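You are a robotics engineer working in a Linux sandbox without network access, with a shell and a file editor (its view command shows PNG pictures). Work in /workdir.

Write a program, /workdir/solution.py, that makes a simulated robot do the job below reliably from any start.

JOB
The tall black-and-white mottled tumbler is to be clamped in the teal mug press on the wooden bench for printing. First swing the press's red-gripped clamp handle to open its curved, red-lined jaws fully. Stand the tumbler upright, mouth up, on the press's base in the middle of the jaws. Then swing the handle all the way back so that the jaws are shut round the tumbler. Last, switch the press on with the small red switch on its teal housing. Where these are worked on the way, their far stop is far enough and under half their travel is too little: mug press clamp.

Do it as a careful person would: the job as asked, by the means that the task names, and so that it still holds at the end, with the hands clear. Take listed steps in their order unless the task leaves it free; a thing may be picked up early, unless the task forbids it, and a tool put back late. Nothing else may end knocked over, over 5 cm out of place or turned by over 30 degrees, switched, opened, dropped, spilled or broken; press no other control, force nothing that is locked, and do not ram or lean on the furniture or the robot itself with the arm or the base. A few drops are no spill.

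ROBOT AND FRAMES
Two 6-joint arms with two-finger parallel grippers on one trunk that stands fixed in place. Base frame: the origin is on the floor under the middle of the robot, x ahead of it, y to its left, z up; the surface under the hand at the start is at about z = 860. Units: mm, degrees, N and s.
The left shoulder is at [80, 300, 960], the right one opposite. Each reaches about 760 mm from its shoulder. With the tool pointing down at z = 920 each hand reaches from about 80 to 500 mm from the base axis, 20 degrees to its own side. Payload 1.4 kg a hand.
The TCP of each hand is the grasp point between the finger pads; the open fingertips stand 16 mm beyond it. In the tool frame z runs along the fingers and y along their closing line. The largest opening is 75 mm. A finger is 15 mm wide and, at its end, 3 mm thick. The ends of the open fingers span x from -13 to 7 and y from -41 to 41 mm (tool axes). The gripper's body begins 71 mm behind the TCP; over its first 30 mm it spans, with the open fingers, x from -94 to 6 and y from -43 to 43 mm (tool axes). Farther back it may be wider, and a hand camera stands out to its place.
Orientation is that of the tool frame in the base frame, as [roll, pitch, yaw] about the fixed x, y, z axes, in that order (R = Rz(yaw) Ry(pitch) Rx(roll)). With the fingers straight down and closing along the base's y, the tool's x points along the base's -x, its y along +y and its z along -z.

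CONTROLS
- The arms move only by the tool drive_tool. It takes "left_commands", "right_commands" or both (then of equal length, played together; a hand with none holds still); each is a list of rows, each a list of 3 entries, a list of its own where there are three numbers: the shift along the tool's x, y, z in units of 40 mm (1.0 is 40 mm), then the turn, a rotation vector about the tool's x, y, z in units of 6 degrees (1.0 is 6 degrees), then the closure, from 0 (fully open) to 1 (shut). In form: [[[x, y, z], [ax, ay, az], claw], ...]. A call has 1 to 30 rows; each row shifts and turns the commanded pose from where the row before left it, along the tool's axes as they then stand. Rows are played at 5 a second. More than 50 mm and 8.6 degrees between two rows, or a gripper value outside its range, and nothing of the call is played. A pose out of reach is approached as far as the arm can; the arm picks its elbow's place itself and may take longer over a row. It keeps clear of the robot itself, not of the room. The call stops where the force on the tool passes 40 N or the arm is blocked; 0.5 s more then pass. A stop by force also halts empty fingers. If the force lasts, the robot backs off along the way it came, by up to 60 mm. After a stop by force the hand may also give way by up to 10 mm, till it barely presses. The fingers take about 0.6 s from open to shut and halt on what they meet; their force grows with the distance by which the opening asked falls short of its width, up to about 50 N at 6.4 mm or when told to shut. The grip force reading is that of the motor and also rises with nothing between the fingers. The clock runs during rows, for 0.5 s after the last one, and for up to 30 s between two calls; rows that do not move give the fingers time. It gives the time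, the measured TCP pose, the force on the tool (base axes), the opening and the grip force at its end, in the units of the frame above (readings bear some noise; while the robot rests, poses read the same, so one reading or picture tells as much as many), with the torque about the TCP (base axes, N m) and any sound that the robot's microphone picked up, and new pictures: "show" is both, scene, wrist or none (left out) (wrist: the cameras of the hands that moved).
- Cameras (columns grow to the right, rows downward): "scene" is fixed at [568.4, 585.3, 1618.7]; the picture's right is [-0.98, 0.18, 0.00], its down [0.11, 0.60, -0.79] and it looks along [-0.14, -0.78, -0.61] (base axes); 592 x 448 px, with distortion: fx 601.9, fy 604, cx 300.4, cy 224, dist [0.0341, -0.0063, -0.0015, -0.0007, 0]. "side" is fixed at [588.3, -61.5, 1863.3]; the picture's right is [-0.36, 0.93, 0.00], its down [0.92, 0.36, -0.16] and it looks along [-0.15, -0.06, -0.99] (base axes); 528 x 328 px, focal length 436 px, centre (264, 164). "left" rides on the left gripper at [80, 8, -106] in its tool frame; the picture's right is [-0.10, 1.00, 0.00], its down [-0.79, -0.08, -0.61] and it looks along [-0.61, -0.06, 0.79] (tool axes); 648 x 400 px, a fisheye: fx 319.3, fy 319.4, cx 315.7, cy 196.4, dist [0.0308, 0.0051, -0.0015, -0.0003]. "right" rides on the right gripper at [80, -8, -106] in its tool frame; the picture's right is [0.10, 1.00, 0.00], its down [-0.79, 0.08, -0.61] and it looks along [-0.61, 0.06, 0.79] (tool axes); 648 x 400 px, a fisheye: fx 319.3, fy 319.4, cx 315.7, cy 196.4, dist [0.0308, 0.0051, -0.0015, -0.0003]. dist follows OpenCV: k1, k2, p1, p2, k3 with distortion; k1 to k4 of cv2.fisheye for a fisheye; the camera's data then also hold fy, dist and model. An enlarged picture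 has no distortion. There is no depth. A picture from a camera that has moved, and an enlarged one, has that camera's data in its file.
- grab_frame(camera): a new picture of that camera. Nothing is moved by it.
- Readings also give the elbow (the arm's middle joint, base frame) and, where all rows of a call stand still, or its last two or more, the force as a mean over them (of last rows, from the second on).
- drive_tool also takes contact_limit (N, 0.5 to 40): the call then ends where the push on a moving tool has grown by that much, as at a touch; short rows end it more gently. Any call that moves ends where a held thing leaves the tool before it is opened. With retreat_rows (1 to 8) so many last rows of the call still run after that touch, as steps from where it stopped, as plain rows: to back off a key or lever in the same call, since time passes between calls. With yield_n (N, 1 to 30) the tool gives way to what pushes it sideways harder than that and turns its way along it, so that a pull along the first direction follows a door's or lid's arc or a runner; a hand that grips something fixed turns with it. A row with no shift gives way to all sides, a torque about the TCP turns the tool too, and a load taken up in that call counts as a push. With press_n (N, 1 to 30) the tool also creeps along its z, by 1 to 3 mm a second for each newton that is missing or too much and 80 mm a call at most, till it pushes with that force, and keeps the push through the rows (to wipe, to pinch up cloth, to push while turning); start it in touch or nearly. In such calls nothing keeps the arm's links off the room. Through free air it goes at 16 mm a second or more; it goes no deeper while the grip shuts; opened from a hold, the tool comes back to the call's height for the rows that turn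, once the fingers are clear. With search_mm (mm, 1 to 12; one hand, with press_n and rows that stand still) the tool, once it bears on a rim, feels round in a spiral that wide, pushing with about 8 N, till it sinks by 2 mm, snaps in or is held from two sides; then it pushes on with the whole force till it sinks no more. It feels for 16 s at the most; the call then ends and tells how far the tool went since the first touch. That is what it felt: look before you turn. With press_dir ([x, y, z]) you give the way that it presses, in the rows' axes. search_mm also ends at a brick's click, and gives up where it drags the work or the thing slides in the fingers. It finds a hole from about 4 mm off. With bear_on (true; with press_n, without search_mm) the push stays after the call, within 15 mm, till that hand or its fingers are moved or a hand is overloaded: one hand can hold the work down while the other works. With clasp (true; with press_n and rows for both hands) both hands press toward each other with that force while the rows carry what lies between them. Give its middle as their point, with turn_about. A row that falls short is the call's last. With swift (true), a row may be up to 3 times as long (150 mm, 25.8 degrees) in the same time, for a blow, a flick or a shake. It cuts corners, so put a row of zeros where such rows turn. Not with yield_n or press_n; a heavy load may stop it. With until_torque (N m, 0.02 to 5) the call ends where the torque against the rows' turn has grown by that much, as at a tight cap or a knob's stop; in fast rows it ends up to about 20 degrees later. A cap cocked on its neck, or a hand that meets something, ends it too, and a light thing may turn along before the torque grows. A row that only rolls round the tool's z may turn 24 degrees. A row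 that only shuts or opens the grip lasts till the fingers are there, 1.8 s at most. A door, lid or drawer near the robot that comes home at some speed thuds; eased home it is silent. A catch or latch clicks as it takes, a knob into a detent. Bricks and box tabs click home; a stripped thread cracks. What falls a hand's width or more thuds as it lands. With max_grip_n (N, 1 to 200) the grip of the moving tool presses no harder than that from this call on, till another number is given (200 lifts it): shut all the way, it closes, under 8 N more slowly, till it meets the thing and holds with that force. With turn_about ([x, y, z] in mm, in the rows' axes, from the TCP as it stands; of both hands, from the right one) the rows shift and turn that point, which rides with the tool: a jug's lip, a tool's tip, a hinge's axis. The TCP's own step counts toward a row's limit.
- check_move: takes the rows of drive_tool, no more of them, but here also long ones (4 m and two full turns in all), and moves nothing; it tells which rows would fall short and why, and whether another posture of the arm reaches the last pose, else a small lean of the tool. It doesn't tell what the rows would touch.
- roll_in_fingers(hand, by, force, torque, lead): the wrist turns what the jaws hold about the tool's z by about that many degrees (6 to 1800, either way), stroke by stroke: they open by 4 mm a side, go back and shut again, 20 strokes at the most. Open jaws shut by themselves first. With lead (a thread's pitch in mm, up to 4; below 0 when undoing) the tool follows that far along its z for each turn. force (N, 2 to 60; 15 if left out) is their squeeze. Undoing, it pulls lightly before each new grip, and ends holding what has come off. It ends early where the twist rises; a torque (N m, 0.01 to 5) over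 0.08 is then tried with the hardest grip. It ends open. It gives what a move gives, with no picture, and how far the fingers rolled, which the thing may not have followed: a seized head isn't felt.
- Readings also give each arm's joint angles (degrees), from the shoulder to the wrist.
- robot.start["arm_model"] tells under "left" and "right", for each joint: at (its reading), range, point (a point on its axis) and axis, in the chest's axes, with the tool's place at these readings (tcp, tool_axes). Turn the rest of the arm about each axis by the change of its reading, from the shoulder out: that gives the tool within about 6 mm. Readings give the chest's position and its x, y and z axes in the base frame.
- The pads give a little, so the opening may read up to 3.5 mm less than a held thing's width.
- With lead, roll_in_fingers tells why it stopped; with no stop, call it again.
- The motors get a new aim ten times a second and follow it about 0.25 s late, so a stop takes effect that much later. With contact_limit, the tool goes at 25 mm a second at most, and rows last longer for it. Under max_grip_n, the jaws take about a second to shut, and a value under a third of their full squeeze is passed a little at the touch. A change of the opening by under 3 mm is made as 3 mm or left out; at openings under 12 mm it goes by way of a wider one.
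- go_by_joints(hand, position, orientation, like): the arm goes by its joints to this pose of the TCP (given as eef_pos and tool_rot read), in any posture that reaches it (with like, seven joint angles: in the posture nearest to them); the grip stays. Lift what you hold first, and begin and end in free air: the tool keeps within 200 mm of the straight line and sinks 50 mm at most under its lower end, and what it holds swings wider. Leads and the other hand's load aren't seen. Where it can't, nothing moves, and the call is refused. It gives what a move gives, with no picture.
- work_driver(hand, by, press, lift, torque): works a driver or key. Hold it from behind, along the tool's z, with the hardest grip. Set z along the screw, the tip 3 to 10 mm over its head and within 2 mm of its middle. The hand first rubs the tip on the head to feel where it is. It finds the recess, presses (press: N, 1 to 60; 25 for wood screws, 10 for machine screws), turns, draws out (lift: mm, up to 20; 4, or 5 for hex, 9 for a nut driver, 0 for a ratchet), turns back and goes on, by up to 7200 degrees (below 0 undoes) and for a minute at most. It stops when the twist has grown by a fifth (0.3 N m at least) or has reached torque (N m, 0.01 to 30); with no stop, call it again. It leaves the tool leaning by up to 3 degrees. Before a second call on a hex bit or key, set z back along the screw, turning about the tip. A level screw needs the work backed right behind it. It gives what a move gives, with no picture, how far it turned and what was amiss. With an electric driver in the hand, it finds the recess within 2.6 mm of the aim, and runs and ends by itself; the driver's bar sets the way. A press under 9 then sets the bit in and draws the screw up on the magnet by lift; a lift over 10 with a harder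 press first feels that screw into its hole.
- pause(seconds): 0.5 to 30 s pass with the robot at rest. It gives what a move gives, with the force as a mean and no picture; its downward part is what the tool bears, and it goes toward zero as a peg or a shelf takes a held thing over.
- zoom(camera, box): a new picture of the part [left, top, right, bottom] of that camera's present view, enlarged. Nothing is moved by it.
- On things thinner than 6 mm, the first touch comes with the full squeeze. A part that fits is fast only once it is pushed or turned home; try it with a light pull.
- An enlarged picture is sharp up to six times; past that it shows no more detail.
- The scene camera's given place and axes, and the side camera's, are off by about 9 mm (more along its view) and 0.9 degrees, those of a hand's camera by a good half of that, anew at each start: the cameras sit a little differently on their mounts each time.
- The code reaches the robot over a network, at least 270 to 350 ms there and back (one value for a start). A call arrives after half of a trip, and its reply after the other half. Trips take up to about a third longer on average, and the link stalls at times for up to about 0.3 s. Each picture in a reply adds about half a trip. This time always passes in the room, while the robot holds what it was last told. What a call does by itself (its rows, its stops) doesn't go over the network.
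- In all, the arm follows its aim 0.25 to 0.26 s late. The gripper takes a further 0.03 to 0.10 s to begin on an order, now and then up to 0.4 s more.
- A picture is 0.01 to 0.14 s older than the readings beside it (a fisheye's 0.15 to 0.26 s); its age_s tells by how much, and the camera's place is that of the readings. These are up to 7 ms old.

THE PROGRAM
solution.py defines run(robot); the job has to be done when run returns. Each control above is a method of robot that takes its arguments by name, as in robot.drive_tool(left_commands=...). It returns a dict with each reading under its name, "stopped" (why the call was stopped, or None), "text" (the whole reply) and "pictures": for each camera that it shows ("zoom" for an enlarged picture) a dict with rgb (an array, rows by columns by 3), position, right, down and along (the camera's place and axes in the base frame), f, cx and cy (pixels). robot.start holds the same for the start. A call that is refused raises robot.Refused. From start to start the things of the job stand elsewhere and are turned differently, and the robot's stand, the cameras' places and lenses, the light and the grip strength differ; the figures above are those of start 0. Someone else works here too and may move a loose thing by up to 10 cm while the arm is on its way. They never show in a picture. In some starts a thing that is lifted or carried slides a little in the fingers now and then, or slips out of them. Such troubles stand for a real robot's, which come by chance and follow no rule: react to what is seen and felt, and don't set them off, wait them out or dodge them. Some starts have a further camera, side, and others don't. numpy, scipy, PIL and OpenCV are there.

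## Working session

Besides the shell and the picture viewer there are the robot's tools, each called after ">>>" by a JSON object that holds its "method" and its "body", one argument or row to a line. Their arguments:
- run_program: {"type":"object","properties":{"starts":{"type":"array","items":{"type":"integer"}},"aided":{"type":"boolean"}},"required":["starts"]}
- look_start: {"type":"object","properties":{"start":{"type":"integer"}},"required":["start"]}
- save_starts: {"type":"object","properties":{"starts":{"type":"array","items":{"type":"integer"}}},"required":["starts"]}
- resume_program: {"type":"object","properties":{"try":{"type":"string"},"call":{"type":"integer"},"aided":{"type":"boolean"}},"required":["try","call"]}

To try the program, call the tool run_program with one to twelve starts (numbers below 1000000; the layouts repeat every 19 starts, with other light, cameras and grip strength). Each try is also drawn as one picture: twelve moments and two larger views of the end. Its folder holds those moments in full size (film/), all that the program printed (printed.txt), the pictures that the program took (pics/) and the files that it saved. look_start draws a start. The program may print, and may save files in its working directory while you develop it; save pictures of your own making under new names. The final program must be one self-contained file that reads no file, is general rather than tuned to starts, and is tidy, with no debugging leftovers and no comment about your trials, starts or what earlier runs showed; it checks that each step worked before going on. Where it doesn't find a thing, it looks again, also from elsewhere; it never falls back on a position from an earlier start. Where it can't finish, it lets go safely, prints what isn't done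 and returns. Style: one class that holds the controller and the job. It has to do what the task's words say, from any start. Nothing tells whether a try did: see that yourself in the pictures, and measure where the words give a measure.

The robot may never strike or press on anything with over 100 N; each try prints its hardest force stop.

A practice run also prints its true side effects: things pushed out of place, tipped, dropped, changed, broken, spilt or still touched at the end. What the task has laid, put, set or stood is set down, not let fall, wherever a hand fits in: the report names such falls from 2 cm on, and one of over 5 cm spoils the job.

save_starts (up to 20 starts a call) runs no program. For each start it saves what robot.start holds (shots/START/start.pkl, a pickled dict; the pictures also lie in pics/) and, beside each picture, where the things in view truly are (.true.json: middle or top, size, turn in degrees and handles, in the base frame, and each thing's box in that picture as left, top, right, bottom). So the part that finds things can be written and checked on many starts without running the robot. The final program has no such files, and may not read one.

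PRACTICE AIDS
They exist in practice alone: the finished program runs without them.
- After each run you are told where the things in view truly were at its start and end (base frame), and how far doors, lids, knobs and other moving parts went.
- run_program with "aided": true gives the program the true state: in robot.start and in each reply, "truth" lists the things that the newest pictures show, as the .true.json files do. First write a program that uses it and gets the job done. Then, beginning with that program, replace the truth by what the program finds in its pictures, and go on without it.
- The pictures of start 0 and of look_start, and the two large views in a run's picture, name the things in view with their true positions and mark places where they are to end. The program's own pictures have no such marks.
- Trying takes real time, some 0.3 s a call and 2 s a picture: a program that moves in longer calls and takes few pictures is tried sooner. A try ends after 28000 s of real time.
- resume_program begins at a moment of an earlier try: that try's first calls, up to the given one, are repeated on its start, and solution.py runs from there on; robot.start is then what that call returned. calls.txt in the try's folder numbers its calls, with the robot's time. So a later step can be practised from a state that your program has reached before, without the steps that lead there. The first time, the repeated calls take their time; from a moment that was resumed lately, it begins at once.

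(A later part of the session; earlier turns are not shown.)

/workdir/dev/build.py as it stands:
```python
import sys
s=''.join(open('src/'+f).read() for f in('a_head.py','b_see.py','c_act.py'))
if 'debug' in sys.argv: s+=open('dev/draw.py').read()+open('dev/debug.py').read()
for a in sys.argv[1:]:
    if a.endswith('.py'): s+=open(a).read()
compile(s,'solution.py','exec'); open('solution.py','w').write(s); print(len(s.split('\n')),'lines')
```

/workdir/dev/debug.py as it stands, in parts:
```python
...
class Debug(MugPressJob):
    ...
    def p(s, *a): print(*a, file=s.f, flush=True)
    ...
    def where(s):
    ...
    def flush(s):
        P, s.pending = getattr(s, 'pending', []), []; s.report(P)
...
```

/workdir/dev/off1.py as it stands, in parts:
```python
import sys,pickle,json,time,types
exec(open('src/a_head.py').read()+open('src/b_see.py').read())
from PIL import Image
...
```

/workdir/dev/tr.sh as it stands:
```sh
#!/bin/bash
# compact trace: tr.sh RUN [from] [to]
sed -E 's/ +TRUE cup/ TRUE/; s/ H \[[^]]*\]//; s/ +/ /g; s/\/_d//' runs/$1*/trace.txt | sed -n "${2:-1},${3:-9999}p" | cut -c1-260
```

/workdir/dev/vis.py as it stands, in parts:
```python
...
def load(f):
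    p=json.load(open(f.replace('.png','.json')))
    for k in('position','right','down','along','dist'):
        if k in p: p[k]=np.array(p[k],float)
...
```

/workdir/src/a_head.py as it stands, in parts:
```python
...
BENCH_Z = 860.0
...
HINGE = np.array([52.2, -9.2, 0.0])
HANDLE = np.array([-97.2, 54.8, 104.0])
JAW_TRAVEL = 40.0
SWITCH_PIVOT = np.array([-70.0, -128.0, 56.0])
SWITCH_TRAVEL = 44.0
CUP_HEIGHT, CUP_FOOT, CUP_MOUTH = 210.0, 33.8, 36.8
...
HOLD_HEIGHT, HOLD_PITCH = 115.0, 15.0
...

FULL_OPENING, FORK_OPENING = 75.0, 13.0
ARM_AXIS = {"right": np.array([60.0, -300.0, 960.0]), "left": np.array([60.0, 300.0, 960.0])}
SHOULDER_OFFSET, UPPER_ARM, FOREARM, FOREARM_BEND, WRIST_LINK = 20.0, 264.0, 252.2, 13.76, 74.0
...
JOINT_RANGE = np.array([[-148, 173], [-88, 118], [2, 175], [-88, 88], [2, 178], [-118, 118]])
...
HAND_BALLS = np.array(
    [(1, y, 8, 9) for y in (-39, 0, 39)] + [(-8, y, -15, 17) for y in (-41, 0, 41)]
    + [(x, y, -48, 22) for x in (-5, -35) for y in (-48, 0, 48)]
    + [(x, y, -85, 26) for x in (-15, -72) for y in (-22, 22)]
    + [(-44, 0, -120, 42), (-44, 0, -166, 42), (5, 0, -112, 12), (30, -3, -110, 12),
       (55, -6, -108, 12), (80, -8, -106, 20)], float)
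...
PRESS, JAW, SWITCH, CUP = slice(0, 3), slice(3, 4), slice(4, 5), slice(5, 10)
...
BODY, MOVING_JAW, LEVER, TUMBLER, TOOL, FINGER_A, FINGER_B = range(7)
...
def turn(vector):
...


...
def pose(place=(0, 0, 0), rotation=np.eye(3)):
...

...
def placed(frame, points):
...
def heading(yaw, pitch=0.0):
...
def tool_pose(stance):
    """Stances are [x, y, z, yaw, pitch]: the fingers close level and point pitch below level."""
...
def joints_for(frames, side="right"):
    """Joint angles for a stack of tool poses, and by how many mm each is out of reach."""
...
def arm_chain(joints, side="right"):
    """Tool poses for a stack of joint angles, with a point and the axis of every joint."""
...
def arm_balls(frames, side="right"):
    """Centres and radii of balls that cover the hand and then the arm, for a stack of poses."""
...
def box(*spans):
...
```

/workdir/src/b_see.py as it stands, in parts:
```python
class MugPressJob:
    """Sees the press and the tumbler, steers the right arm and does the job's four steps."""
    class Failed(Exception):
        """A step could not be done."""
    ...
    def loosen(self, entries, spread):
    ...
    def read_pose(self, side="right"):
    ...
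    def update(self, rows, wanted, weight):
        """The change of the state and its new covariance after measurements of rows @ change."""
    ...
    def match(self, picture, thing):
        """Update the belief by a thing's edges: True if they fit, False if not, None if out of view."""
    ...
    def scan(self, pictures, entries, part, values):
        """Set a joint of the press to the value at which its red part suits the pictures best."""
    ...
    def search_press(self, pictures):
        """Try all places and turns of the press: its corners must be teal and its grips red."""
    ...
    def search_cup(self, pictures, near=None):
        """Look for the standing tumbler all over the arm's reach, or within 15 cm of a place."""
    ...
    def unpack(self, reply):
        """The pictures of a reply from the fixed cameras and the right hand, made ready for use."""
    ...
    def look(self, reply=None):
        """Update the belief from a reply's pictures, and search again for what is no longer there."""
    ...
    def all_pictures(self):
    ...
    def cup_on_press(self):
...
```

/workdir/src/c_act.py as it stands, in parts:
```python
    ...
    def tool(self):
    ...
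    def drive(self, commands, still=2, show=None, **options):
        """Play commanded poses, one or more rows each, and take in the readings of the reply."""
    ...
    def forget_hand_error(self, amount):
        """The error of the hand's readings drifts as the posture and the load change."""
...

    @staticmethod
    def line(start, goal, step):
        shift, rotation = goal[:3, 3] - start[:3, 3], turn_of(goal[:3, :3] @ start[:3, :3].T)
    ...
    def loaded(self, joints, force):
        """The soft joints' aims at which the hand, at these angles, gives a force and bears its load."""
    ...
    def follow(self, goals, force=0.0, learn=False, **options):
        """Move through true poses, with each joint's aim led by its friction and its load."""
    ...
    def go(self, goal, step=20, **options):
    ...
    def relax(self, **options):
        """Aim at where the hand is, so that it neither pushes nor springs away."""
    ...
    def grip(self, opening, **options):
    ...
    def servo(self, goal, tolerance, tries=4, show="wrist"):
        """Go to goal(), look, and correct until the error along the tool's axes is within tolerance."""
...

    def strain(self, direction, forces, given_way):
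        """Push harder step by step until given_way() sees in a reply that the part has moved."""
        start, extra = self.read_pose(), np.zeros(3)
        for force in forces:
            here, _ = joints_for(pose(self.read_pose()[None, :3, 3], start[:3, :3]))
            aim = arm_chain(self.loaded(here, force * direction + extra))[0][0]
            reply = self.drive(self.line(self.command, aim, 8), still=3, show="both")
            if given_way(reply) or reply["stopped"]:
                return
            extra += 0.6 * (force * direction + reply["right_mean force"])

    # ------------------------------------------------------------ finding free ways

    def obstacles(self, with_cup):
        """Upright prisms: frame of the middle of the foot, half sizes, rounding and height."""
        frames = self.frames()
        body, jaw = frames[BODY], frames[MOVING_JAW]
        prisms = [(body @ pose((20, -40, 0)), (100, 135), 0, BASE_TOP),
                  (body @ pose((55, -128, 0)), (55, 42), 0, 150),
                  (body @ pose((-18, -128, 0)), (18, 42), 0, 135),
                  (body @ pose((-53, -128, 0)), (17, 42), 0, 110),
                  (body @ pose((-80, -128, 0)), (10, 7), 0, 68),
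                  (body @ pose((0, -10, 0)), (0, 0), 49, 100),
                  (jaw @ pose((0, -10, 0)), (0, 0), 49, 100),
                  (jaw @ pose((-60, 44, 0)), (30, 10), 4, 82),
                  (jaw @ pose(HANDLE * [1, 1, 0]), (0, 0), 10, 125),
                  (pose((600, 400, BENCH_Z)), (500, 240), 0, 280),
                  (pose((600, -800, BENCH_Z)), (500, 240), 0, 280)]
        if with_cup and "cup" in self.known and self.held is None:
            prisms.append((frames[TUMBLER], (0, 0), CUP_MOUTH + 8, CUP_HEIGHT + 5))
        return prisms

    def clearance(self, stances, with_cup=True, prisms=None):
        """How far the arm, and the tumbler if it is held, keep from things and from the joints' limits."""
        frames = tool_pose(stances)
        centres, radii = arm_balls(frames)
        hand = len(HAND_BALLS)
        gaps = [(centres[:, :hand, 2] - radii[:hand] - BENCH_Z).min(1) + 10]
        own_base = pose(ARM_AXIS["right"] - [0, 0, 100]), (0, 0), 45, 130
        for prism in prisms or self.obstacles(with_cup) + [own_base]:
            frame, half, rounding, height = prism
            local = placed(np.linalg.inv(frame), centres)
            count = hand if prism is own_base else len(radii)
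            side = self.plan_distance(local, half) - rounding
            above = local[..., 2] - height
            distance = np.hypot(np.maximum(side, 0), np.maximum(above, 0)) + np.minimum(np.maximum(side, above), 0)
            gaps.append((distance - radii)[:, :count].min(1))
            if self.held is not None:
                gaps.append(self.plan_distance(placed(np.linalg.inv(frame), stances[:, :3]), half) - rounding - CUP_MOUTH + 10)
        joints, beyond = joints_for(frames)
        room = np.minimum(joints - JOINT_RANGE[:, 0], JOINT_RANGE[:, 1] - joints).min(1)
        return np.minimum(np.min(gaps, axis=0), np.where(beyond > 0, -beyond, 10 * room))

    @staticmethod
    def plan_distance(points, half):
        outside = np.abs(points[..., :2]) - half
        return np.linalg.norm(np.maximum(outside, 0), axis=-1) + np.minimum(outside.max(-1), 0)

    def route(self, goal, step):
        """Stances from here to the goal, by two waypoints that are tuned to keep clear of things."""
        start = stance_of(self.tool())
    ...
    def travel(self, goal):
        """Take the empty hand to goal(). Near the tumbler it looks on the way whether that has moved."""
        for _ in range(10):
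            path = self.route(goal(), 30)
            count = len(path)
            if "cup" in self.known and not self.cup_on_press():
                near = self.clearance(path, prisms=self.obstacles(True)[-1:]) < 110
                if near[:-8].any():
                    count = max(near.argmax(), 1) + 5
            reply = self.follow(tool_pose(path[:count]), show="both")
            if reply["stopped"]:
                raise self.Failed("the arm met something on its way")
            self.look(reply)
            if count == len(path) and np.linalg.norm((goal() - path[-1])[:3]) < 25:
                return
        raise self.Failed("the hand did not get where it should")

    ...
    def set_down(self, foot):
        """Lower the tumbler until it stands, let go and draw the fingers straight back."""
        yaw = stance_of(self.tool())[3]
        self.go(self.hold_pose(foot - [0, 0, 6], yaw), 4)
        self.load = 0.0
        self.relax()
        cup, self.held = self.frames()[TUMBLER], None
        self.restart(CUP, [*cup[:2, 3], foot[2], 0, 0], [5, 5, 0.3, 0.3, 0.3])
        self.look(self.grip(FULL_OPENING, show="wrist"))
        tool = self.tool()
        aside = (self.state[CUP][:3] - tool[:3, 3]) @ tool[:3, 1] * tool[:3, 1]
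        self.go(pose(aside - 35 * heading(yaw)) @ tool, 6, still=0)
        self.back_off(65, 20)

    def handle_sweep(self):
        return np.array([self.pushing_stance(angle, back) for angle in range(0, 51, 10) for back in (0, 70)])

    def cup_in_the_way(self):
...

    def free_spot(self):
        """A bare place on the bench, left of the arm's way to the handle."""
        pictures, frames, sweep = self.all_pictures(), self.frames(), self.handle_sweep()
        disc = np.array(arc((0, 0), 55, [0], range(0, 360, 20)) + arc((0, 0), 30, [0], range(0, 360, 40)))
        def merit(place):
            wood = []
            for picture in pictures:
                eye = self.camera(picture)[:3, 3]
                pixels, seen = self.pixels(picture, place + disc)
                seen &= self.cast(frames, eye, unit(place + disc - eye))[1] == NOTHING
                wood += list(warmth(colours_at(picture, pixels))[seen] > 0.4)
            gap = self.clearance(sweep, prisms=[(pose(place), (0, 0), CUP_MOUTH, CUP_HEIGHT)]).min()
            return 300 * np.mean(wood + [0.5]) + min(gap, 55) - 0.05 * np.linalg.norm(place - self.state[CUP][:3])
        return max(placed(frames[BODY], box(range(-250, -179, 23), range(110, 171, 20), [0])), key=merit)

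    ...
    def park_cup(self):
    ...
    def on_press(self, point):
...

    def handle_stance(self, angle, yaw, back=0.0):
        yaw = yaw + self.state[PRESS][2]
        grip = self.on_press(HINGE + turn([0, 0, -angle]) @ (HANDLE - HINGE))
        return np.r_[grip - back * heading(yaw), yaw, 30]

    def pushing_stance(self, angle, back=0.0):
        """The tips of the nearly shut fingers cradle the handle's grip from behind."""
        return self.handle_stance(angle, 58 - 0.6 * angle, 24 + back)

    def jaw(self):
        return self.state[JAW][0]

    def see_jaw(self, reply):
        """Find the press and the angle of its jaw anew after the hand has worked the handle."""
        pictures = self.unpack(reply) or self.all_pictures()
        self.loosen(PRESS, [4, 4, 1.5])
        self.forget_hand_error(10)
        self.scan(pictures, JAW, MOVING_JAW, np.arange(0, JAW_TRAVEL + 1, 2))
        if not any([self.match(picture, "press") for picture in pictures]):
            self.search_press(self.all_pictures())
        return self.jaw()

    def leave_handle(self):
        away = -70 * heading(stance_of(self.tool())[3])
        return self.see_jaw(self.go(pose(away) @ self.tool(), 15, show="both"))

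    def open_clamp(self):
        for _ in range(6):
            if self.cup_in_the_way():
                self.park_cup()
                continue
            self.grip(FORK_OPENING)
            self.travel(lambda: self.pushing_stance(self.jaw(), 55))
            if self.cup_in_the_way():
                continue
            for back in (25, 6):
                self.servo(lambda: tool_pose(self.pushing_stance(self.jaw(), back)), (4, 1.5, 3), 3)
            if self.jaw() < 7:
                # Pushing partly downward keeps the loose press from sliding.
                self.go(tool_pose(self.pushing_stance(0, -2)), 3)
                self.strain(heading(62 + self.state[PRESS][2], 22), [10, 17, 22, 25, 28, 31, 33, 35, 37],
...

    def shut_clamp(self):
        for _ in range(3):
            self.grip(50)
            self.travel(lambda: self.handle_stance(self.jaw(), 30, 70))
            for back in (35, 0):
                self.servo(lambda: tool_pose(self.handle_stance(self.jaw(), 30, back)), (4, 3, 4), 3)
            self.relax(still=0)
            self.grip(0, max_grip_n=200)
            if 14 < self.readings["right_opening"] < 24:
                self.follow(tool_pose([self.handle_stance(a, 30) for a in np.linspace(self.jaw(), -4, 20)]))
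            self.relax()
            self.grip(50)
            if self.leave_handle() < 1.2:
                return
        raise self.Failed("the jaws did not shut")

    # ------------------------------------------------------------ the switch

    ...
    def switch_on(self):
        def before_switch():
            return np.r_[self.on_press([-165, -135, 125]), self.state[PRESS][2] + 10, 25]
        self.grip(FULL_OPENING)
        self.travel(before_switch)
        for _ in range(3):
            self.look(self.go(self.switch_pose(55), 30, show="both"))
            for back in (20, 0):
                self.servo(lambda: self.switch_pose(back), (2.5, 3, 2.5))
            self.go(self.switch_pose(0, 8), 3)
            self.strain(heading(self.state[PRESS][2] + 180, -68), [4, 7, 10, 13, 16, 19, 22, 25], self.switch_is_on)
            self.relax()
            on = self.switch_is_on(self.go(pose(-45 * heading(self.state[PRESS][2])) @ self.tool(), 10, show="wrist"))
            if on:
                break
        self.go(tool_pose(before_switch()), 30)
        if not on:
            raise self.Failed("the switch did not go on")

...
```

View /tmp/m.png

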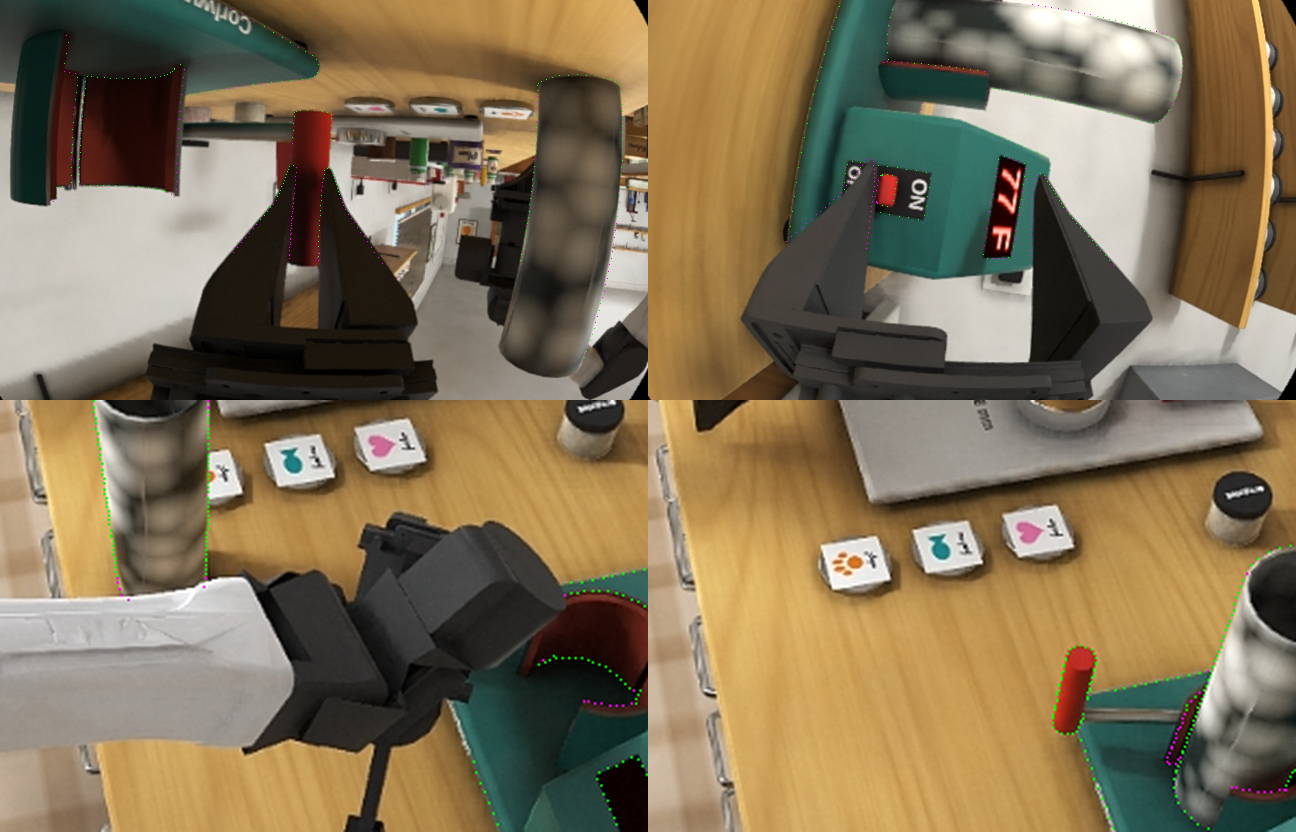

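```bash
cd /workdir && grep -n "" runs/011_start0/calls.txt | sed -n 26,36p | tr '\n' ';'; dev/tr.sh 011_start0 38 49 | cut -c1-150
cat > dev/x_palm.py <<'E'

def setup(robot):
    robot.start.setdefault('pictures',{}).update({k:None for k in ('side','scene','right')})
    j = Debug(robot); j.claw=1-j.readings['right_opening']/75
    P=j.all_pictures(); j.match(P[-1],'fingers'); j.search_press(P[:2]); j.search_cup(P[:2]); j.look(); return j
def run(robot):
    j=setup(robot); s=j
    try:
        def st(angle, back):
            yaw=58-0.6*angle+s.state[PRESS][2]
            rim=s.on_press(HINGE + turn([0, 0, -angle]) @ (HANDLE*[1,1,0] - HINGE)+[0,0,125])-9.7*heading(yaw)
            R=tool_pose([0,0,0,yaw,27])[:3,:3]
            return np.r_[rim-R@[-14,0,-71+back],yaw,27]
        s.grip(36); s.travel(lambda: st(0,110))
        for b in (70,22): s.servo(lambda: tool_pose(st(0,b)),(3,2.5,4),3)
        for b in (12,6,0,-6):
            s.look(s.go(tool_pose(st(0,b)),3,show='wrist')); s.p('want',b,'miss',(np.linalg.inv(s.tool())@tool_pose(st(0,0)))[:3,3])
        s.grip(0,max_grip_n=200)
        s.strain(heading(62, 24), [10, 17, 22, 25, 28, 31, 33, 35, 37], lambda reply: s.see_jaw(reply) > 7)
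        s.follow(tool_pose([st(a,3) for a in np.linspace(s.jaw(), JAW_TRAVEL + 6, 14)])); s.relax(); s.grip(40)
        s.see_jaw(s.go(pose(-110*s.tool()[:3,2])@s.tool(),15,show='both'))
    except Exception: j.p(traceback.format_exc()); print(traceback.format_exc()[-600:])
    j.flush(); print('t', j.readings['clock'], 'pics', j.n)
E
python dev/build.py debug dev/x_palm.py
```

```text
26:26 68.3 s drive_tool;27:27 70.5 s drive_tool;28:28 73.3 s drive_tool;29:29 75.5 s drive_tool;30:30 79.1 s drive_tool;31:31 82.6 s drive_tool;32:32 85.9 s drive_tool;33:33 88.9 s drive_tool;34:34 92.6 s drive_tool;35:35 96.2 s drive_tool;36:36 99.5 s drive_tool; 58.9 open_clam/travel 6 [ 469.3 -136.3 967.4 50.1 22.8] lead [-0.3 0.9 -0.7 0.4 -0.7 -0.2] F [-5.5 0. -1.4] o 13.5 g 0.0 
 26sc[p:+0.93/278 c:+0.86/109] 27ri[p:+0.68/204 c:+0.84/80] P [ 690.5 -162.4 -0.4 -0. 0. ] cup [446.2 4.3 860. ] [-0.1 0. ] inhand [-38.9 106.9 83.9] 
 route 6 gap 63 34 34 top 968 [ 551.3 -173.7 964. 57.6 30. ]
 63.4 open_clam/travel 6 [ 550.1 -174. 963.8 57.6 30.1] lead [-0.2 0.7 -0.4 0.2 -0.5 0.2] F [-6.5 1. -1.6] o 13.5 g 0.0 
 28sc[p:+0.90/271 c:+0.90/116] 29ri[p:+0.82/167 c:+0.74/74] P [ 690.3 -162.6 -0.4 -0. 0. ] cup [446.1 4.2 860. ] [-0.1 -0. ] inhand [-56.4 182.9 77.6]
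 66.4 open_clam/servo 4 [ 564. -148.8 962.5 58. 30.2] lead [ 0.3 0.7 -0.5 -0.6 0.6 0.4] F [-5.7 -1.2 -0.9] o 13.5 g 0.1 
 30ri[p:+0.79/184 c:+0.84/74] P [ 690.4 -161.9 -0.3 -0. 0. ] cup [446.4 4.7 860. ] [-0.1 -0. ] inhand [-44.6 183.5 52.6] TRUE [446.0, 4.0] tilt 0 foot
 68.3 open_clam/servo 1 [ 566.5 -148.5 963.4 57.7 30.2] lead [ 0.3 0.7 -0.4 -0.6 0.4 0.4] F [-3.2 -0.9 -0.5] o 13.5 g 0.0 
 31ri[p:+0.83/175 c:+0.84/74] P [ 690.4 -161.9 -0.3 -0. 0. ] cup [446.4 4.7 859.9] [-0.1 -0. ] inhand [-42.3 183.5 51. ] TRUE [446.0, 4.0] tilt 0 foot
 70.5 open_clam/servo 3 [ 576.3 -131.8 964.5 57.8 30. ] lead [ 0.2 0.9 -0.5 -0.7 0.5 0.5] F [-6.5 -1.4 -0.8] o 13.5 g 0.0 
 32ri[p:+0.84/152 c:+0.79/77] P [ 690.4 -161.8 -0.3 -0. 0. ] cup [446.4 4.9 859.9] [-0.1 -0. ] inhand [-32.8 183.3 34.3] TRUE [446.0, 4.0] tilt 0 foot
 73.3 open_clam 3 [ 579.6 -128.1 959.7 56.8 31.1] lead [ 0.3 1. -1. -0.2 -0.5 0.2] F [-5.9 -1.6 -0.4] o 13.2 g 0.1 
1212 lines
```

>>> {"method": "resume_program", "body": {
  "try": "011_start0",
  "call": 24,
  "aided": true
}}

```text
start 0: the program ran to its end; ended at 131 s after 28 calls; force stops 0; side effects: none; picture: runs/012_start0/film.png
truly, at the start (base frame, mm): mug press clamp middle [663.0, -125.0, 928.0], turned to 0.0 degrees (shut 0.0, open 40.0); tall tumbler middle [467.0, -26.0, 965.0], turned -40.0 degrees; mug press cuff top [690.0, -160.0, 882.0], turned -90.0 degrees; mug press power switch middle [610.0, -288.0, 912.0], turned to -0.0 degrees (shut 0.0, open 44.0); jar candle middle [547.0, 412.0, 900.0], turned -12.0 degrees; badge blank middle [490.0, 100.0, 864.0], turned 90.0 degrees; craft paint bottle middle [635.0, 370.0, 907.0], turned -160.0 degrees; badge blank middle [565.0, 100.0, 864.0], turned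 90.0 degrees; craft bench column 3 top drawer middle [592.0, 275.0, 706.0], slid to 0.0 (shut 0.0, open 410.0); craft bench column 4 top drawer middle [597.0, -171.0, 727.0], slid to 0.0 (shut 0.0, open 410.0); badge press middle [685.0, 230.0, 922.0], turned -90.0 degrees; badge blank middle [640.0, 100.0, 864.0], turned 90.0 degrees; mug press middle [710.0, -200.0, 935.0], turned -90.0 degrees; tag engraver start button middle [614.0, 550.0, 913.0], slid to -0.0 (shut 0.0, open 3.0); pet tag middle [480.0, 660.0, 861.0], turned -90.0 degrees; craft bench column 4 second drawer middle [597.0, -171.0, 580.0], slid to 0.0 (shut 0.0, open 410.0)
truly, at the end (base frame, mm): mug press clamp middle [710.0, -85.0, 928.0], turned to 40.0 degrees (shut 0.0, open 40.0); tall tumbler middle [446.0, 4.0, 965.0], turned -33.0 degrees; mug press cuff top [690.0, -160.0, 882.0], turned -90.0 degrees; mug press power switch middle [610.0, -287.0, 912.0], turned to -0.0 degrees (shut 0.0, open 44.0); jar candle middle [547.0, 412.0, 900.0], turned -12.0 degrees; badge blank middle [640.0, 100.0, 864.0], turned 90.0 degrees; badge blank middle [565.0, 100.0, 864.0], turned 90.0 degrees; badge blank middle [490.0, 100.0, 864.0], turned 90.0 degrees; mug press middle [710.0, -200.0, 935.0], turned -90.0 degrees; sequin pot middle [798.0, 76.0, 880.0], turned -177.0 degrees; craft paint bottle middle [635.0, 370.0, 907.0], turned -160.0 degrees; craft bench column 3 top drawer middle [592.0, 275.0, 706.0], slid to 0.0 (shut 0.0, open 410.0); craft bench column 4 top drawer middle [597.0, -171.0, 727.0], slid to 0.0 (shut 0.0, open 410.0); badge press middle [685.0, 230.0, 922.0], turned -90.0 degrees; badge press lever middle [741.0, 230.0, 1084.0], turned to -0.0 degrees (shut 0.0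, open 65.0); bead pot middle [909.0, 69.0, 890.0], turned 177.0 degrees
truly, parts that move: mug press clamp turns from 0 (shut) to 40 (open) degrees: 0 at the start, 0 to 40 on the way, 40 at the end; mug press power switch turns from 0 (shut) to 44 (open) degrees: -0 at the start, -0 to -0 on the way, -0 at the end; craft bench column 3 top drawer slides from 0 (shut) to 410 (open) mm: 0 at the start, 0 to 0 on the way, 0 at the end; craft bench column 4 top drawer slides from 0 (shut) to 410 (open) mm: 0 at the start, 0 to 0 on the way, 0 at the end; tag engraver start button slides from 0 (shut) to 3 (open) mm: -0 at the start, -0 to -0 on the way, -0 at the end; craft bench column 4 second drawer slides from 0 (shut) to 410 (open) mm: 0 at the start, 0 to 0 on the way, 0 at the end; badge press lever turns from 0 (shut) to 65 (open) degrees: -0 at the start, -0 to -0 on the way, -0 at the end
t 131.0 pics 32
```

```bash
cd /workdir && dev/tr.sh 012 | sed -E 's/cup \[.*TRUE.*press/press/' | cut -c1-190
```

```text
 1si[p:+0.85/378 c:+0.68/116] 2sc[p:+0.91/278 c:+0.89/116] 3ri[f:+0.85/84] 4si[p:+0.83/381 c:+0.53/96] 5sc[p:+0.90/278 c:+0.93/116] 6ri[p:+0.80/155 c:+0.79/73] P [ 692.5 -163.2 -0.2 -0. 0. ]
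 72.3 grip 0 [ 552.4 -175.8 965. 58.6 30.2] lead [-0.1 0. 0.1 -0.1 0. 0. ] F [-0.1 -0. 0.1] o 36.5 g 0.1 
 route 3 gap 41 25 25 top 990 [ 568.4 -151. 990.2 57.8 27. ]
 75.2 travel 3 [ 572.6 -152.4 992.2 57.7 26.1] lead [ 0.6 0.1 -0.1 -0.1 1. -0.1] F [-7.5 -0.8 -1.1] o 36.5 g 0.1 
 7sc[p:+0.88/243 c:+0.91/116] 8ri[p:+0.70/174 c:+0.91/89] P [ 692.4 -162.2 -0.1 -0. 0. ] press [690.0, -160.0] 0.0 jaw 0.0 sw -0.0
 78.3 servo 5 [ 589.4 -120.7 971.7 57.8 26.6] lead [ 0.4 0.1 -0.3 -0.5 0.7 -0.1] F [-7.6 -1.4 -0.9] o 36.5 g 0.0 
 9ri[p:+0.65/144 c:+0.85/67] P [ 692.4 -162. -0.1 -0. 0. ] press [690.0, -160.0] 0.0 jaw 0.0 sw -0.0
 80.1 servo 1 [ 585.4 -120.1 966.7 57.7 27.8] lead [ 0.3 -1.1 0.8 -0. 0.5 -0.7] F [ 5.6 0.1 -0. ] o 36.5 g 0.1 
 10ri[p:+0.64/152 c:+0.93/81] P [ 692.4 -161.9 -0.1 -0. 0. ] press [690.0, -160.0] 0.0 jaw 0.0 sw -0.0
 82.0 servo 1 [ 587.2 -119.8 967.9 57.9 27.2] lead [ 0.3 -1.3 0.6 -0.4 0.4 -0.5] F [7.2 0.5 0.7] o 36.5 g 0.2 
 11ri[p:+0.68/148 c:+0.88/81] P [ 692.5 -161.9 -0.1 -0. 0. ] press [690.0, -160.0] 0.0 jaw 0.0 sw -0.0
 84.7 servo 5 [610.4 -84. 951.1 57.8 26.7] lead [ 0.5 0.3 -0.4 -0.3 0.8 -0.3] F [-7.2 -2. -0.4] o 36.5 g 0.1 
 12ri[p:+0.79/116 c:+0.89/38] P [ 692.4 -161.7 -0.1 -0. 0. ] press [690.0, -160.0] 0.0 jaw 0.0 sw -0.0
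 87.1 _d 4 [614.1 -75.9 946.2 57.8 27.2] lead [ 0.4 0.3 -0.2 -0.3 0.6 -0.2] F [-7.5 -2.9 -0. ] o 36.5 g 0.1 
want 12 miss [ 0. -0.2 12.5]
 13ri[p:+0.81/100 c:+0.88/33] P [ 692.4 -161.7 -0. -0. 0. ] press [690.0, -160.0] 0.0 jaw 0.0 sw -0.0
 89.4 _d 3 [616.2 -73.9 945.6 57.8 27.1] lead [ 0.7 0.8 -0.5 -1.1 1. -0.2] F [-10. -4.2 0.2] o 36.2 g 0.0 
want 6 miss [0.8 0.6 9.9]
 14ri[p:+0.83/95 c:+0.88/33] P [ 692.4 -161.6 -0. -0. 0. ] press [690.0, -160.0] 0.0 jaw 0.2 sw -0.0
 91.8 _d 4 [616.1 -73.3 945. 57.5 27.9] lead [ 1.1 1.2 -0. -3.2 1.3 -0.6] F [-12.6 -6.3 1.9] o 36.2 g 0.2 
want 0 miss [0.4 0.2 9.4]
 15ri[p:+0.77/95 c:+0.94/33] P [ 692.4 -161.5 -0. -0. 0. ] press [690.0, -160.0] 0.0 jaw 0.4 sw -0.0
 94.6 _d 6 [615.8 -72.9 944.3 57.3 28.4] lead [ 1.5 1.9 -0.2 -4.6 1.6 -0.9] F [-11.2 -7.1 4.4] o 36.2 g 0.0 
want -6 miss [-0.2 -0.3 9.2]
 16ri[p:+0.71/94 c:+0.97/33] P [ 692.4 -161.4 -0. -0. 0. ] press [690.0, -160.0] 0.0 jaw 0.5 sw -0.0
 97.6 grip 0 [617.3 -71.8 945.7 57.7 28.1] lead [ 1.3 1.8 -0.3 -4. 1.4 -0.2] F [-10.8 -6.8 4.8] o 14.0 g 49.5 
 99.9 strain 4 [616. -70.4 946. 58.2 28.1] lead [ 2.4 1.7 0.4 -1.9 -1.2 0.4] F [-5. -7.8 4.3] o 14.0 g 50.1 
 17sc[p:+0.88/156] 18ri[p:+0.80/83] P [ 692. -160.3 -0.1 1.2 0. ] press [690.0, -160.0] 0.0 jaw 0.6 sw -0.0
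103.2 strain 4 [616.2 -68. 946. 58. 28.1] lead [ 4.2 2.4 0.9 -2.8 -2.5 0.6] F [-10.7 -13.8 5.9] o 14.0 g 49.8 
 19sc[p:+0.87/156] 20ri[p:+0.72/81] P [ 691.5 -159.9 -0.1 2.4 0. ] press [690.0, -160.0] 0.0 jaw 0.8 sw -0.0
106.5 strain 4 [616.8 -65.2 946.6 57.7 28.2] lead [ 5.7 3.4 1.5 -1.6 -4. 1.2] F [ -7.8 -17.5 9.5] o 13.8 g 49.7 
 21sc[p:+0.89/158] 22ri[p:+0.68/77] P [ 690.9 -159.4 -0.1 3.1 0. ] press [690.0, -160.0] 0.0 jaw 1.0 sw -0.0
109.3 strain 2 [617.8 -64.1 946.7 57.5 28.4] lead [ 6.5 3.9 1. -2.8 -4. 1.1] F [ -4.7 -19.6 10.7] o 13.8 g 49.6 
 23sc[p:+0.90/156] 24ri[p:+0.59/78] P [ 690.7 -159. -0.1 3.4 0. ] press [690.0, -160.0] 0.0 jaw 1.2 sw -0.0
112.4 strain 3 [619.3 -63.7 946.8 57.1 28.5] lead [ 6.8 4.2 0.5 -6. -2.7 0.5] F [-12.6 -22.1 10.5] o 13.8 g 50.2 
 25sc[p:+0.86/155] 26ri[p:+0.61/79] P [ 690.6 -158.8 -0.1 3.5 0. ] press [690.0, -160.0] 0.0 jaw 1.4 sw -0.0
115.3 strain 2 [619.8 -59.9 946.1 56.4 28.3] lead [ 7.3 5. 0.4 -5.1 -4. 0.1] F [-16.8 -23.8 10.8] o 13.8 g 49.4 
 27sc[p:+0.85/157] 28ri[p:+0.59/73] P [ 690.2 -158.6 -0.1 5. 0. ] press [690.0, -160.0] 0.0 jaw 2.5 sw -0.0
118.7 strain 4 [637.6 -29.7 952.5 56.5 22.7] lead [ 6.6 2.8 2.5 5.7 -6.2 -2.5] F [ 6.3 -12.8 7.6] o 14.0 g 49.3 
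 29sc[p:+0.81/144] 30ri[p:-0.35/43] P [ 690.4 -158.8 -0.2 20. 0. ] press [690.0, -160.0] 0.0 jaw 14.4 sw -0.0
124.2 _d 14 [713.1 0.4 956. 31.3 25.6] lead [ 0.9 3.6 -4.3 1. 1.7 0.3] F [-5.9 -5. 3.4] o 13.5 g 49.7 
125.7 relax 1 [712.4 -1.2 949.1 31.4 26.6] lead [ 0.2 -1.9 3.1 -2.2 0.3 0.1] F [-0.1 -0.2 -0.7] o 13.5 g 49.8 
128.1 grip 0 [709.8 2.9 960.9 31.9 25.4] lead [-0. 1.6 -2.2 0.7 0.9 -0.5] F [-5.1 -1.9 1.2] o 39.7 g 0.1 
131.0 _d 8 [ 627.1 -48.8 1012. 32.1 24.9] lead [-0.1 -1.5 1.8 -0.9 -0. -0.9] F [9.3 4.3 1.9] o 39.7 g 0.1 
 31sc[p:+0.86/233] 32ri[p:+0.82/97] P [ 690.5 -159.9 -0.3 39.8 0. ] press [690.0, -160.0] 0.0 jaw 40.0 sw -0.0
```

```bash
cd /workdir && python - <<'E'
s=open('src/c_act.py').read()
def rep(a,b):
    global s
    assert s.count(a)==1,a
    s=s.replace(a,b)
a=s.index("    def strain(self"); b=s.index("    # ------------------------------------------------------------ finding free ways")
s=s[:a]+'''    def strain(self, direction, forces, given_way, show=None):
        """Push harder step by step until given_way() finds in a reply that the part has moved."""
        start, extra = self.read_pose(), np.zeros(3)
        for force in forces:
            here, _ = joints_for(pose(self.read_pose()[None, :3, 3], start[:3, :3]))
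            aim = arm_chain(self.loaded(here, force * direction + extra))[0][0]
            reply = self.drive(self.line(self.command, aim, 8), still=3, show=show)
            if given_way(reply) or reply["stopped"]:
                return
            extra += 0.6 * (force * direction + reply["right_mean force"])

'''+s[b:]
a=s.index("    def handle_stance(self"); b=s.index("    def shut_clamp(self")
s=s[:a]+'''    def handle_stance(self, angle, yaw, back=0.0):
        """The fingertips round the handle's grip at this angle of the jaw, or back from there."""
        yaw = yaw + self.state[PRESS][2]
        grip = self.on_press(HINGE + turn([0, 0, -angle]) @ (HANDLE - HINGE))
        return np.r_[grip - back * heading(yaw, HANDLE_PITCH), yaw, HANDLE_PITCH]

    def pushing_stance(self, angle, back=0.0):
        """The grip lies deep between the fingers, against the palm, where it cannot slip."""
        return self.handle_stance(angle, 58 - 0.7 * angle, back - PALM_DEPTH)

    def jaw(self):
        return self.state[JAW][0]

    def see_jaw(self, reply):
        """Find the press and the angle of its jaw anew after the hand has worked the handle."""
        pictures = self.unpack(reply) or self.all_pictures()
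        self.loosen(PRESS, [6, 6, 2])
        self.forget_hand_error(10)
        self.scan(pictures, JAW, MOVING_JAW, np.arange(0, JAW_TRAVEL + 1, 2))
        if not any([self.match(picture, "press") for picture in pictures]):
            self.search_press(self.all_pictures())
        return self.jaw()

    def leave_handle(self, distance):
        self.relax()
        self.grip(45)
        return self.see_jaw(self.go(self.tool() @ pose((0, 0, -distance)), 15, show="both"))

    def free_catch(self):
        """Push along the handle's arc, and partly downward so that the loose press does not slide."""
        direction, start = heading(62 + self.state[PRESS][2], 24), self.read_pose()[:3, 3]
        self.strain(direction, [12, 19, 24, 27, 30, 32, 34, 36, 37.5],
                    lambda _: (self.read_pose()[:3, 3] - start) @ direction > 26)
        self.see_jaw(self.drive([], show="both"))

    def open_clamp(self):
        for _ in range(6):
            if self.cup_in_the_way():
                self.park_cup()
                continue
            self.grip(36)
            self.travel(lambda: self.pushing_stance(self.jaw(), 105))
            if self.cup_in_the_way():
                continue
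            for back, tolerance in ((65, (5, 3, 8)), (12, (3, 2.5, 6))):
                self.servo(lambda: tool_pose(self.pushing_stance(self.jaw(), back)), tolerance, 3)
            self.go(tool_pose(self.pushing_stance(self.jaw(), -3)), 4, still=0)
            self.grip(0, max_grip_n=200)
            if self.readings["right_opening"] > 10:
                if self.jaw() < 8:
                    self.free_catch()
                if self.jaw() > 8:
                    angles = np.linspace(self.jaw(), JAW_TRAVEL + 6, 14)
                    self.follow(tool_pose([self.pushing_stance(angle) for angle in angles]))
            if self.leave_handle(105) > JAW_TRAVEL - 1.5:
                return
        raise self.Failed("the jaws did not open fully")

'''+s[b:]
rep('''            self.relax()
            self.grip(50)
            if self.leave_handle() < 1.2:''','''            if self.leave_handle(70) < 1.2:''')
rep('''            self.grip(50)
            self.travel(lambda: self.handle_stance''','''            self.grip(45)
            self.travel(lambda: self.handle_stance''')
rep("[4, 7, 10, 13, 16, 19, 22, 25], self.switch_is_on)","range(4, 26, 3), self.switch_is_on, \"wrist\")")
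rep("for angle in range(0, 51, 10) for back in (0, 70)])","for angle in (0, 15, 30, 44) for back in (0, 50, 105)])")
open('src/c_act.py','w').write(s)
s=open('src/a_head.py').read()
rep("FULL_OPENING, FORK_OPENING = 75.0, 13.0\n","FULL_OPENING, PALM_DEPTH = 75.0, 42.0\n")
rep("JAW_TRAVEL = 40.0\n","HANDLE_PITCH, JAW_TRAVEL = 27.0, 40.0\n")
open('src/a_head.py','w').write(s)
E
cat > /tmp/t.py <<'E'
import pickle,types
exec(''.join(open('src/'+f).read() for f in('a_head.py','b_see.py','c_act.py')))
np.set_printoptions(precision=0,suppress=True,linewidth=200)
for n,px in ((12,640),(0,690)):
    r=types.SimpleNamespace(start=pickle.load(open(f'shots/{n}/start.pkl','rb'))); j=MugPressJob(r); j.state[:3]=px,-160,0
    print(j.pushing_stance(0), j.pushing_stance(0,105))
    sw=j.handle_sweep(); q,b=joints_for(tool_pose([j.pushing_stance(a) for a in (0,20,40,46)])); print(q,b)
    print(np.array([[y]+[j.clearance(sw,prisms=[(pose((px+x,-160+y,860)),(0,0),CUP_MOUTH+8,215)]).min() for x in range(-280,-160,15)] for y in range(200,100,-15)]))
E
python /tmp/t.py
```

```text
[563. -73. 945.  58.  27.] [ 513. -153.  993.   58.   27.]
[[ 15.  30.  94.   1.  53. -23.]
 [ 22.  37.  85.  -3.  70. -11.]
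 [ 26.  49.  65.   4.  86.  -2.]
 [ 26.  54.  56.   8.  90.   0.]] [0. 0. 0. 0.]
[[200.  52.  52.  52.  52.  51.  39.  27.  16.]
 [185.  52.  52.  52.  52.  42.  31.  18.   6.]
 [170.  52.  52.  52.  42.  31.  21.  11.  -3.]
 [155.  52.  49.  41.  33.  21.   9.  -0.  -9.]
 [140.  42.  36.  29.  22.  12.  -0. -12. -21.]
 [125.  30.  24.  18.  10.   4.  -8. -21. -33.]
 [110.  19.  12.   7.  -0.  -6. -12. -27. -41.]]
[613. -73. 945.  58.  27.] [ 563. -153.  993.   58.   27.]
[[ 14.  41.  76.   9.  51. -24.]
 [ 20.  48.  65.   6.  69. -12.]
 [ 23.  66.  31.  20.  84.  -3.]
 [ 24.  75.  14.  28.  89.  -1.]] [ 0.  0.  2. 18.]
[[200. -12. -12. -12. -12. -12. -12. -12. -12.]
 [185. -12. -12. -12. -12. -12. -12. -12. -12.]
 [170. -12. -12. -12. -12. -12. -12. -12. -12.]
 [155. -12. -12. -12. -12. -12. -12. -12. -12.]
 [140. -12. -12. -12. -12. -12. -12. -12. -21.]
 [125. -12. -12. -12. -12. -12. -12. -21. -33.]
 [110. -12. -12. -12. -12. -20. -24. -27. -41.]]
```

```bash
cd /workdir && python - <<'E'
s=open('src/c_act.py').read()
def rep(a,b):
    global s
    assert s.count(a)==1,a
    s=s.replace(a,b)
a=s.index("    def handle_stance(self"); b=s.index("    # ------------------------------------------------------------ the switch")
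s=s[:a]+'''    def handle_stance(self, angle, back=0.0, yaw=32.0):
        """The fingertips round the handle's grip at this angle of the jaw, or back from there."""
        yaw = yaw + self.state[PRESS][2]
        grip = self.on_press(HINGE + turn([0, 0, -angle]) @ (HANDLE - HINGE))
        return np.r_[grip - back * heading(yaw, HANDLE_PITCH), yaw, HANDLE_PITCH]

    def pushing_stance(self, angle, back=0.0):
        """The grip lies deep between the fingers, against the palm, where it cannot slip."""
        return self.handle_stance(angle, back - PALM_DEPTH, 58 - 0.7 * angle)

    def jaw(self):
        return self.state[JAW][0]

    def see_jaw(self, reply):
        """Find the press and the angle of its jaw anew after the hand has worked the handle."""
        pictures = self.unpack(reply) or self.all_pictures()
        self.loosen(PRESS, [6, 6, 2])
        self.forget_hand_error(10)
        self.scan(pictures, JAW, MOVING_JAW, np.arange(0, JAW_TRAVEL + 1, 2))
        if not any([self.match(picture, "press") for picture in pictures]):
            self.search_press(self.all_pictures())

    def reach_for_handle(self, stance, distances):
        """Bring the open fingers round the grip by way of stance(angle, back), unless the tumbler hinders."""
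        self.grip(HANDLE_OPENING)
        self.travel(lambda: stance(self.jaw(), distances[0]))
        if self.cup_in_the_way():
            return False
        for back in distances[1:]:
            self.servo(lambda: tool_pose(stance(self.jaw(), back)), (3.5, 3, 6), 3)
        return True

    def grip_handle(self):
        self.grip(0, max_grip_n=200)
        return 10 < self.readings["right_opening"] < 24

    def leave_handle(self, distance):
        self.relax()
        self.grip(HANDLE_OPENING)
        self.see_jaw(self.go(self.tool() @ pose((0, 0, -distance)), 15, show="both"))

    def free_catch(self):
        """Push the handle out of its stiff catch, partly downward so that the loose press does not slide."""
        if not self.reach_for_handle(self.pushing_stance, (105, 65, 12)):
            return
        self.go(tool_pose(self.pushing_stance(self.jaw(), -3)), 4, still=0)
        if self.grip_handle():
            direction, start = heading(62 + self.state[PRESS][2], 24), self.read_pose()[:3, 3]
            self.strain(direction, [12, 19, 24, 27, 30, 32, 34, 36, 37.5],
                        lambda _: (self.read_pose()[:3, 3] - start) @ direction > 26)
            self.see_jaw(self.drive([], show="both"))
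            if self.jaw() > 8:
                self.follow(tool_pose([self.pushing_stance(angle) for angle in np.linspace(self.jaw(), 23, 5)]))
        self.leave_handle(105)

    def swing_handle(self, goal):
        """Lead the handle along its arc to this angle, which may lie a little beyond a stop."""
        if not self.reach_for_handle(self.handle_stance, (65, 35, 0)):
            return
        self.relax(still=0)
        if self.grip_handle():
            angles = np.linspace(self.jaw(), goal, int(abs(goal - self.jaw()) / 2.2) + 2)
            self.follow(tool_pose([self.handle_stance(angle) for angle in angles]))
        self.leave_handle(65)

    def open_clamp(self):
        for _ in range(9):
            if self.cup_in_the_way():
                self.park_cup()
            elif self.jaw() < 10:
                self.free_catch()
            else:
                self.swing_handle(JAW_TRAVEL + 6)
                if self.jaw() > JAW_TRAVEL - 1.5:
                    return
        raise self.Failed("the jaws did not open fully")

    def shut_clamp(self):
        for overshoot in (4, 7, 10):
            self.swing_handle(-overshoot)
            if self.jaw() < 1.2:
                return
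        raise self.Failed("the jaws did not shut")

'''+s[b:]
a=s.index("    def handle_sweep(self"); b=s.index("    def free_spot")
s=s[:a]+'''    def room_at_handle(self, foot):
        """How far the arm keeps from a tumbler that stands at this place while it works the handle."""
        stances = [self.pushing_stance(angle, back) for angle in (0, 12, 24) for back in (0, 50, 105)]
        stances += [self.handle_stance(angle, back) for angle in (22, 34, 44) for back in (0, 65)]
        return self.gaps(*arm_balls(tool_pose(stances)), self.cup_prism(foot)).min()

    def cup_in_the_way(self):
        return "cup" in self.known and not self.cup_on_press() and self.room_at_handle(self.state[CUP][:3]) < 12

'''+s[b:]
rep('''        pictures, frames, sweep = self.all_pictures(), self.frames(), self.handle_sweep()
''','''        pictures, frames = self.all_pictures(), self.frames()
''')
rep('''            gap = self.clearance(sweep, prisms=[(pose(place), (0, 0), CUP_MOUTH, CUP_HEIGHT)]).min()
            return 300 * np.mean(wood + [0.5]) + min(gap, 55) - 0.05 * np.linalg.norm(place - self.state[CUP][:3])
''','''            room = self.room_at_handle(place)
            return 300 * np.mean(wood + [0.5]) + min(room, 45) + 10 * min(room - 20, 0)
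''')
rep("box(range(-250, -179, 23), range(110, 171, 20), [0])","box((-265, -245, -225, -205), (135, 150, 165, 180), [0])")
a=s.index('        if with_cup and "cup" in self.known'); b=s.index("    @staticmethod\n    def plan_distance")
s=s[:a]+'''        if with_cup and "cup" in self.known and self.held is None:
            prisms.append(self.cup_prism(self.state[CUP][:3]))
        return prisms

    @staticmethod
    def cup_prism(foot):
        return pose(foot), (0, 0), CUP_MOUTH + 8, CUP_HEIGHT + 5

    def gaps(self, centres, radii, prism):
        """For each set of balls, how far the nearest keeps from the prism."""
        frame, half, rounding, height = prism
        local = placed(np.linalg.inv(frame), centres)
        side, above = self.plan_distance(local, half) - rounding, local[..., 2] - height
        distance = np.hypot(np.maximum(side, 0), np.maximum(above, 0)) + np.minimum(np.maximum(side, above), 0)
        return (distance - radii).min(1)

    def clearance(self, stances, with_cup=True):
        """How far the arm, and the tumbler if it is held, keep from things and from the joints' limits."""
        frames = tool_pose(stances)
        centres, radii = arm_balls(frames)
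        hand = centres[:, :len(HAND_BALLS)], HAND_BALLS[:, 3]
        gaps = [(hand[0][..., 2] - hand[1] - BENCH_Z).min(1) + 10,
                self.gaps(*hand, (pose(ARM_AXIS["right"] - [0, 0, 100]), (0, 0), 45, 130))]
        for prism in self.obstacles(with_cup):
            gaps.append(self.gaps(centres, radii, prism))
            if self.held is not None:
                gaps.append(self.gaps(stances[:, None, :3] - [0, 0, HOLD_HEIGHT], CUP_MOUTH - 10, prism))
        joints, beyond = joints_for(frames)
        room = np.minimum(joints - JOINT_RANGE[:, 0], JOINT_RANGE[:, 1] - joints).min(1)
        return np.minimum(np.min(gaps, axis=0), np.where(beyond > 0, -beyond, 10 * room))

'''+s[b:]
rep("near = self.clearance(path, prisms=self.obstacles(True)[-1:]) < 110","near = self.gaps(*arm_balls(tool_pose(path)), self.cup_prism(self.state[CUP][:3])) < 110")
open('src/c_act.py','w').write(s)
s=open('src/a_head.py').read()
rep("FULL_OPENING, PALM_DEPTH = 75.0, 42.0\n","FULL_OPENING, HANDLE_OPENING, PALM_DEPTH = 75.0, 42.0, 42.0\n")
open('src/a_head.py','w').write(s)
E
cat > /tmp/t.py <<'E'
import pickle,types
exec(''.join(open('src/'+f).read() for f in('a_head.py','b_see.py','c_act.py')))
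np.set_printoptions(precision=0,suppress=True,linewidth=200)
for n,px in ((12,640),(0,690)):
    r=types.SimpleNamespace(start=pickle.load(open(f'shots/{n}/start.pkl','rb'))); j=MugPressJob(r); j.state[:3]=px,-160,0
    q,b=joints_for(tool_pose([j.pushing_stance(23),j.handle_stance(46)])); print(q,b)
    print(np.array([[y]+[j.room_at_handle(np.array((px+x,-160+y,860.))) for x in range(-280,-160,15)] for y in range(200,100,-15)]))
E
python /tmp/t.py
```

```text
[[23. 38. 82. -2. 73. -9.]
 [25. 43. 71.  4. 84. -3.]] [0. 0.]
[[200.  85.  74.  65.  56.  46.  37.  29.  21.]
 [185.  75.  63.  53.  44.  35.  25.  16.   8.]
 [170.  66.  53.  42.  32.  23.  14.   4.  -5.]
 [155.  58.  45.  32.  21.  11.   2.  -7. -17.]
 [140.  51.  37.  24.  11.  -0. -10. -18. -28.]
 [125.  46.  32.  18.   4.  -9. -21. -31. -39.]
 [110.  36.  28.  13.  -1. -16. -30. -43. -51.]]
[[ 20.  50.  62.   7.  71. -10.]
 [ 23.  57.  45.  15.  82.  -4.]] [0. 0.]
[[200.  85.  74.  65.  56.  46.  37.  29.  21.]
 [185.  75.  63.  53.  44.  35.  25.  16.   8.]
 [170.  66.  53.  42.  32.  23.  14.   4.  -5.]
 [155.  58.  45.  32.  21.  11.   2.  -7. -17.]
 [140.  50.  37.  24.  11.  -0. -10. -18. -28.]
 [125.  39.  32.  18.   4.  -9. -21. -31. -39.]
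 [110.  27.  22.  13.  -1. -16. -30. -43. -51.]]
```

```bash
cd /workdir && python dev/build.py debug && cat > dev/sum.py <<'E'
import sys,re,glob
for d in sorted(sum([glob.glob(f'runs/{a}*') for a in sys.argv[1:]],[])):
    L=open(d+'/trace.txt').read().split('\n'); 
    F=lambda l:[float(x) for x in re.search(r' F \[([^\]]*)\]',l).group(1).split()]
    nrm=lambda v:round(sum(x*x for x in v)**.5)
    cs=[nrm(F(l)) for l in L if 'free_catc/strain' in l]; sw=[nrm(F(l)) for l in L if 'switch_on/strain' in l]
    T=[l for l in L if 'TRUE cup' in l]
    seat=None; g=re.findall(r'TRUE cup \[([^\]]*)\] tilt (\S+) foot (\S+)(?: press \[([^\]]*)\])?',' '.join(T))
    moves=[]
    for a,b in zip(g,g[1:]):
        pa,pb=[[float(x) for x in t[0].split(',')] for t in(a,b)]
        if float(a[2])<862 and float(b[2])<862 and nrm([pa[0]-pb[0],pa[1]-pb[1]])>6: moves.append((pa,pb))
    i=next((k for k,l in enumerate(L) if 'shut_clam' in l),None)
    if i:
        for l in L[i:]:
            m=re.search(r'TRUE cup \[([^\]]*)\].* press \[([^\]]*)\]',l)
            if m: a,b=[[float(x) for x in t.split(',')] for t in m.groups()]; seat=(a[0]-b[0],a[1]-b[1]); break
    print(d[5:],'catch',cs,'sw',sw,'seat',seat,'maxtilt',max([float(t[1]) for t in g]+[0]),'moves',moves,'picks',sum('close_in_/grip' in l for l in L),'stops',[l[:40]+l[l.index('stopped'):][:70] for l in L if 'stopped' in l],'bad',sum(l.count(':-') for l in L),'side','si[' in L[0], 'recover' if any('recover' in l for l in L) else '', 'round' if any('look_roun' in l for l in L) else '')
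E
```

```text
1217 lines
```

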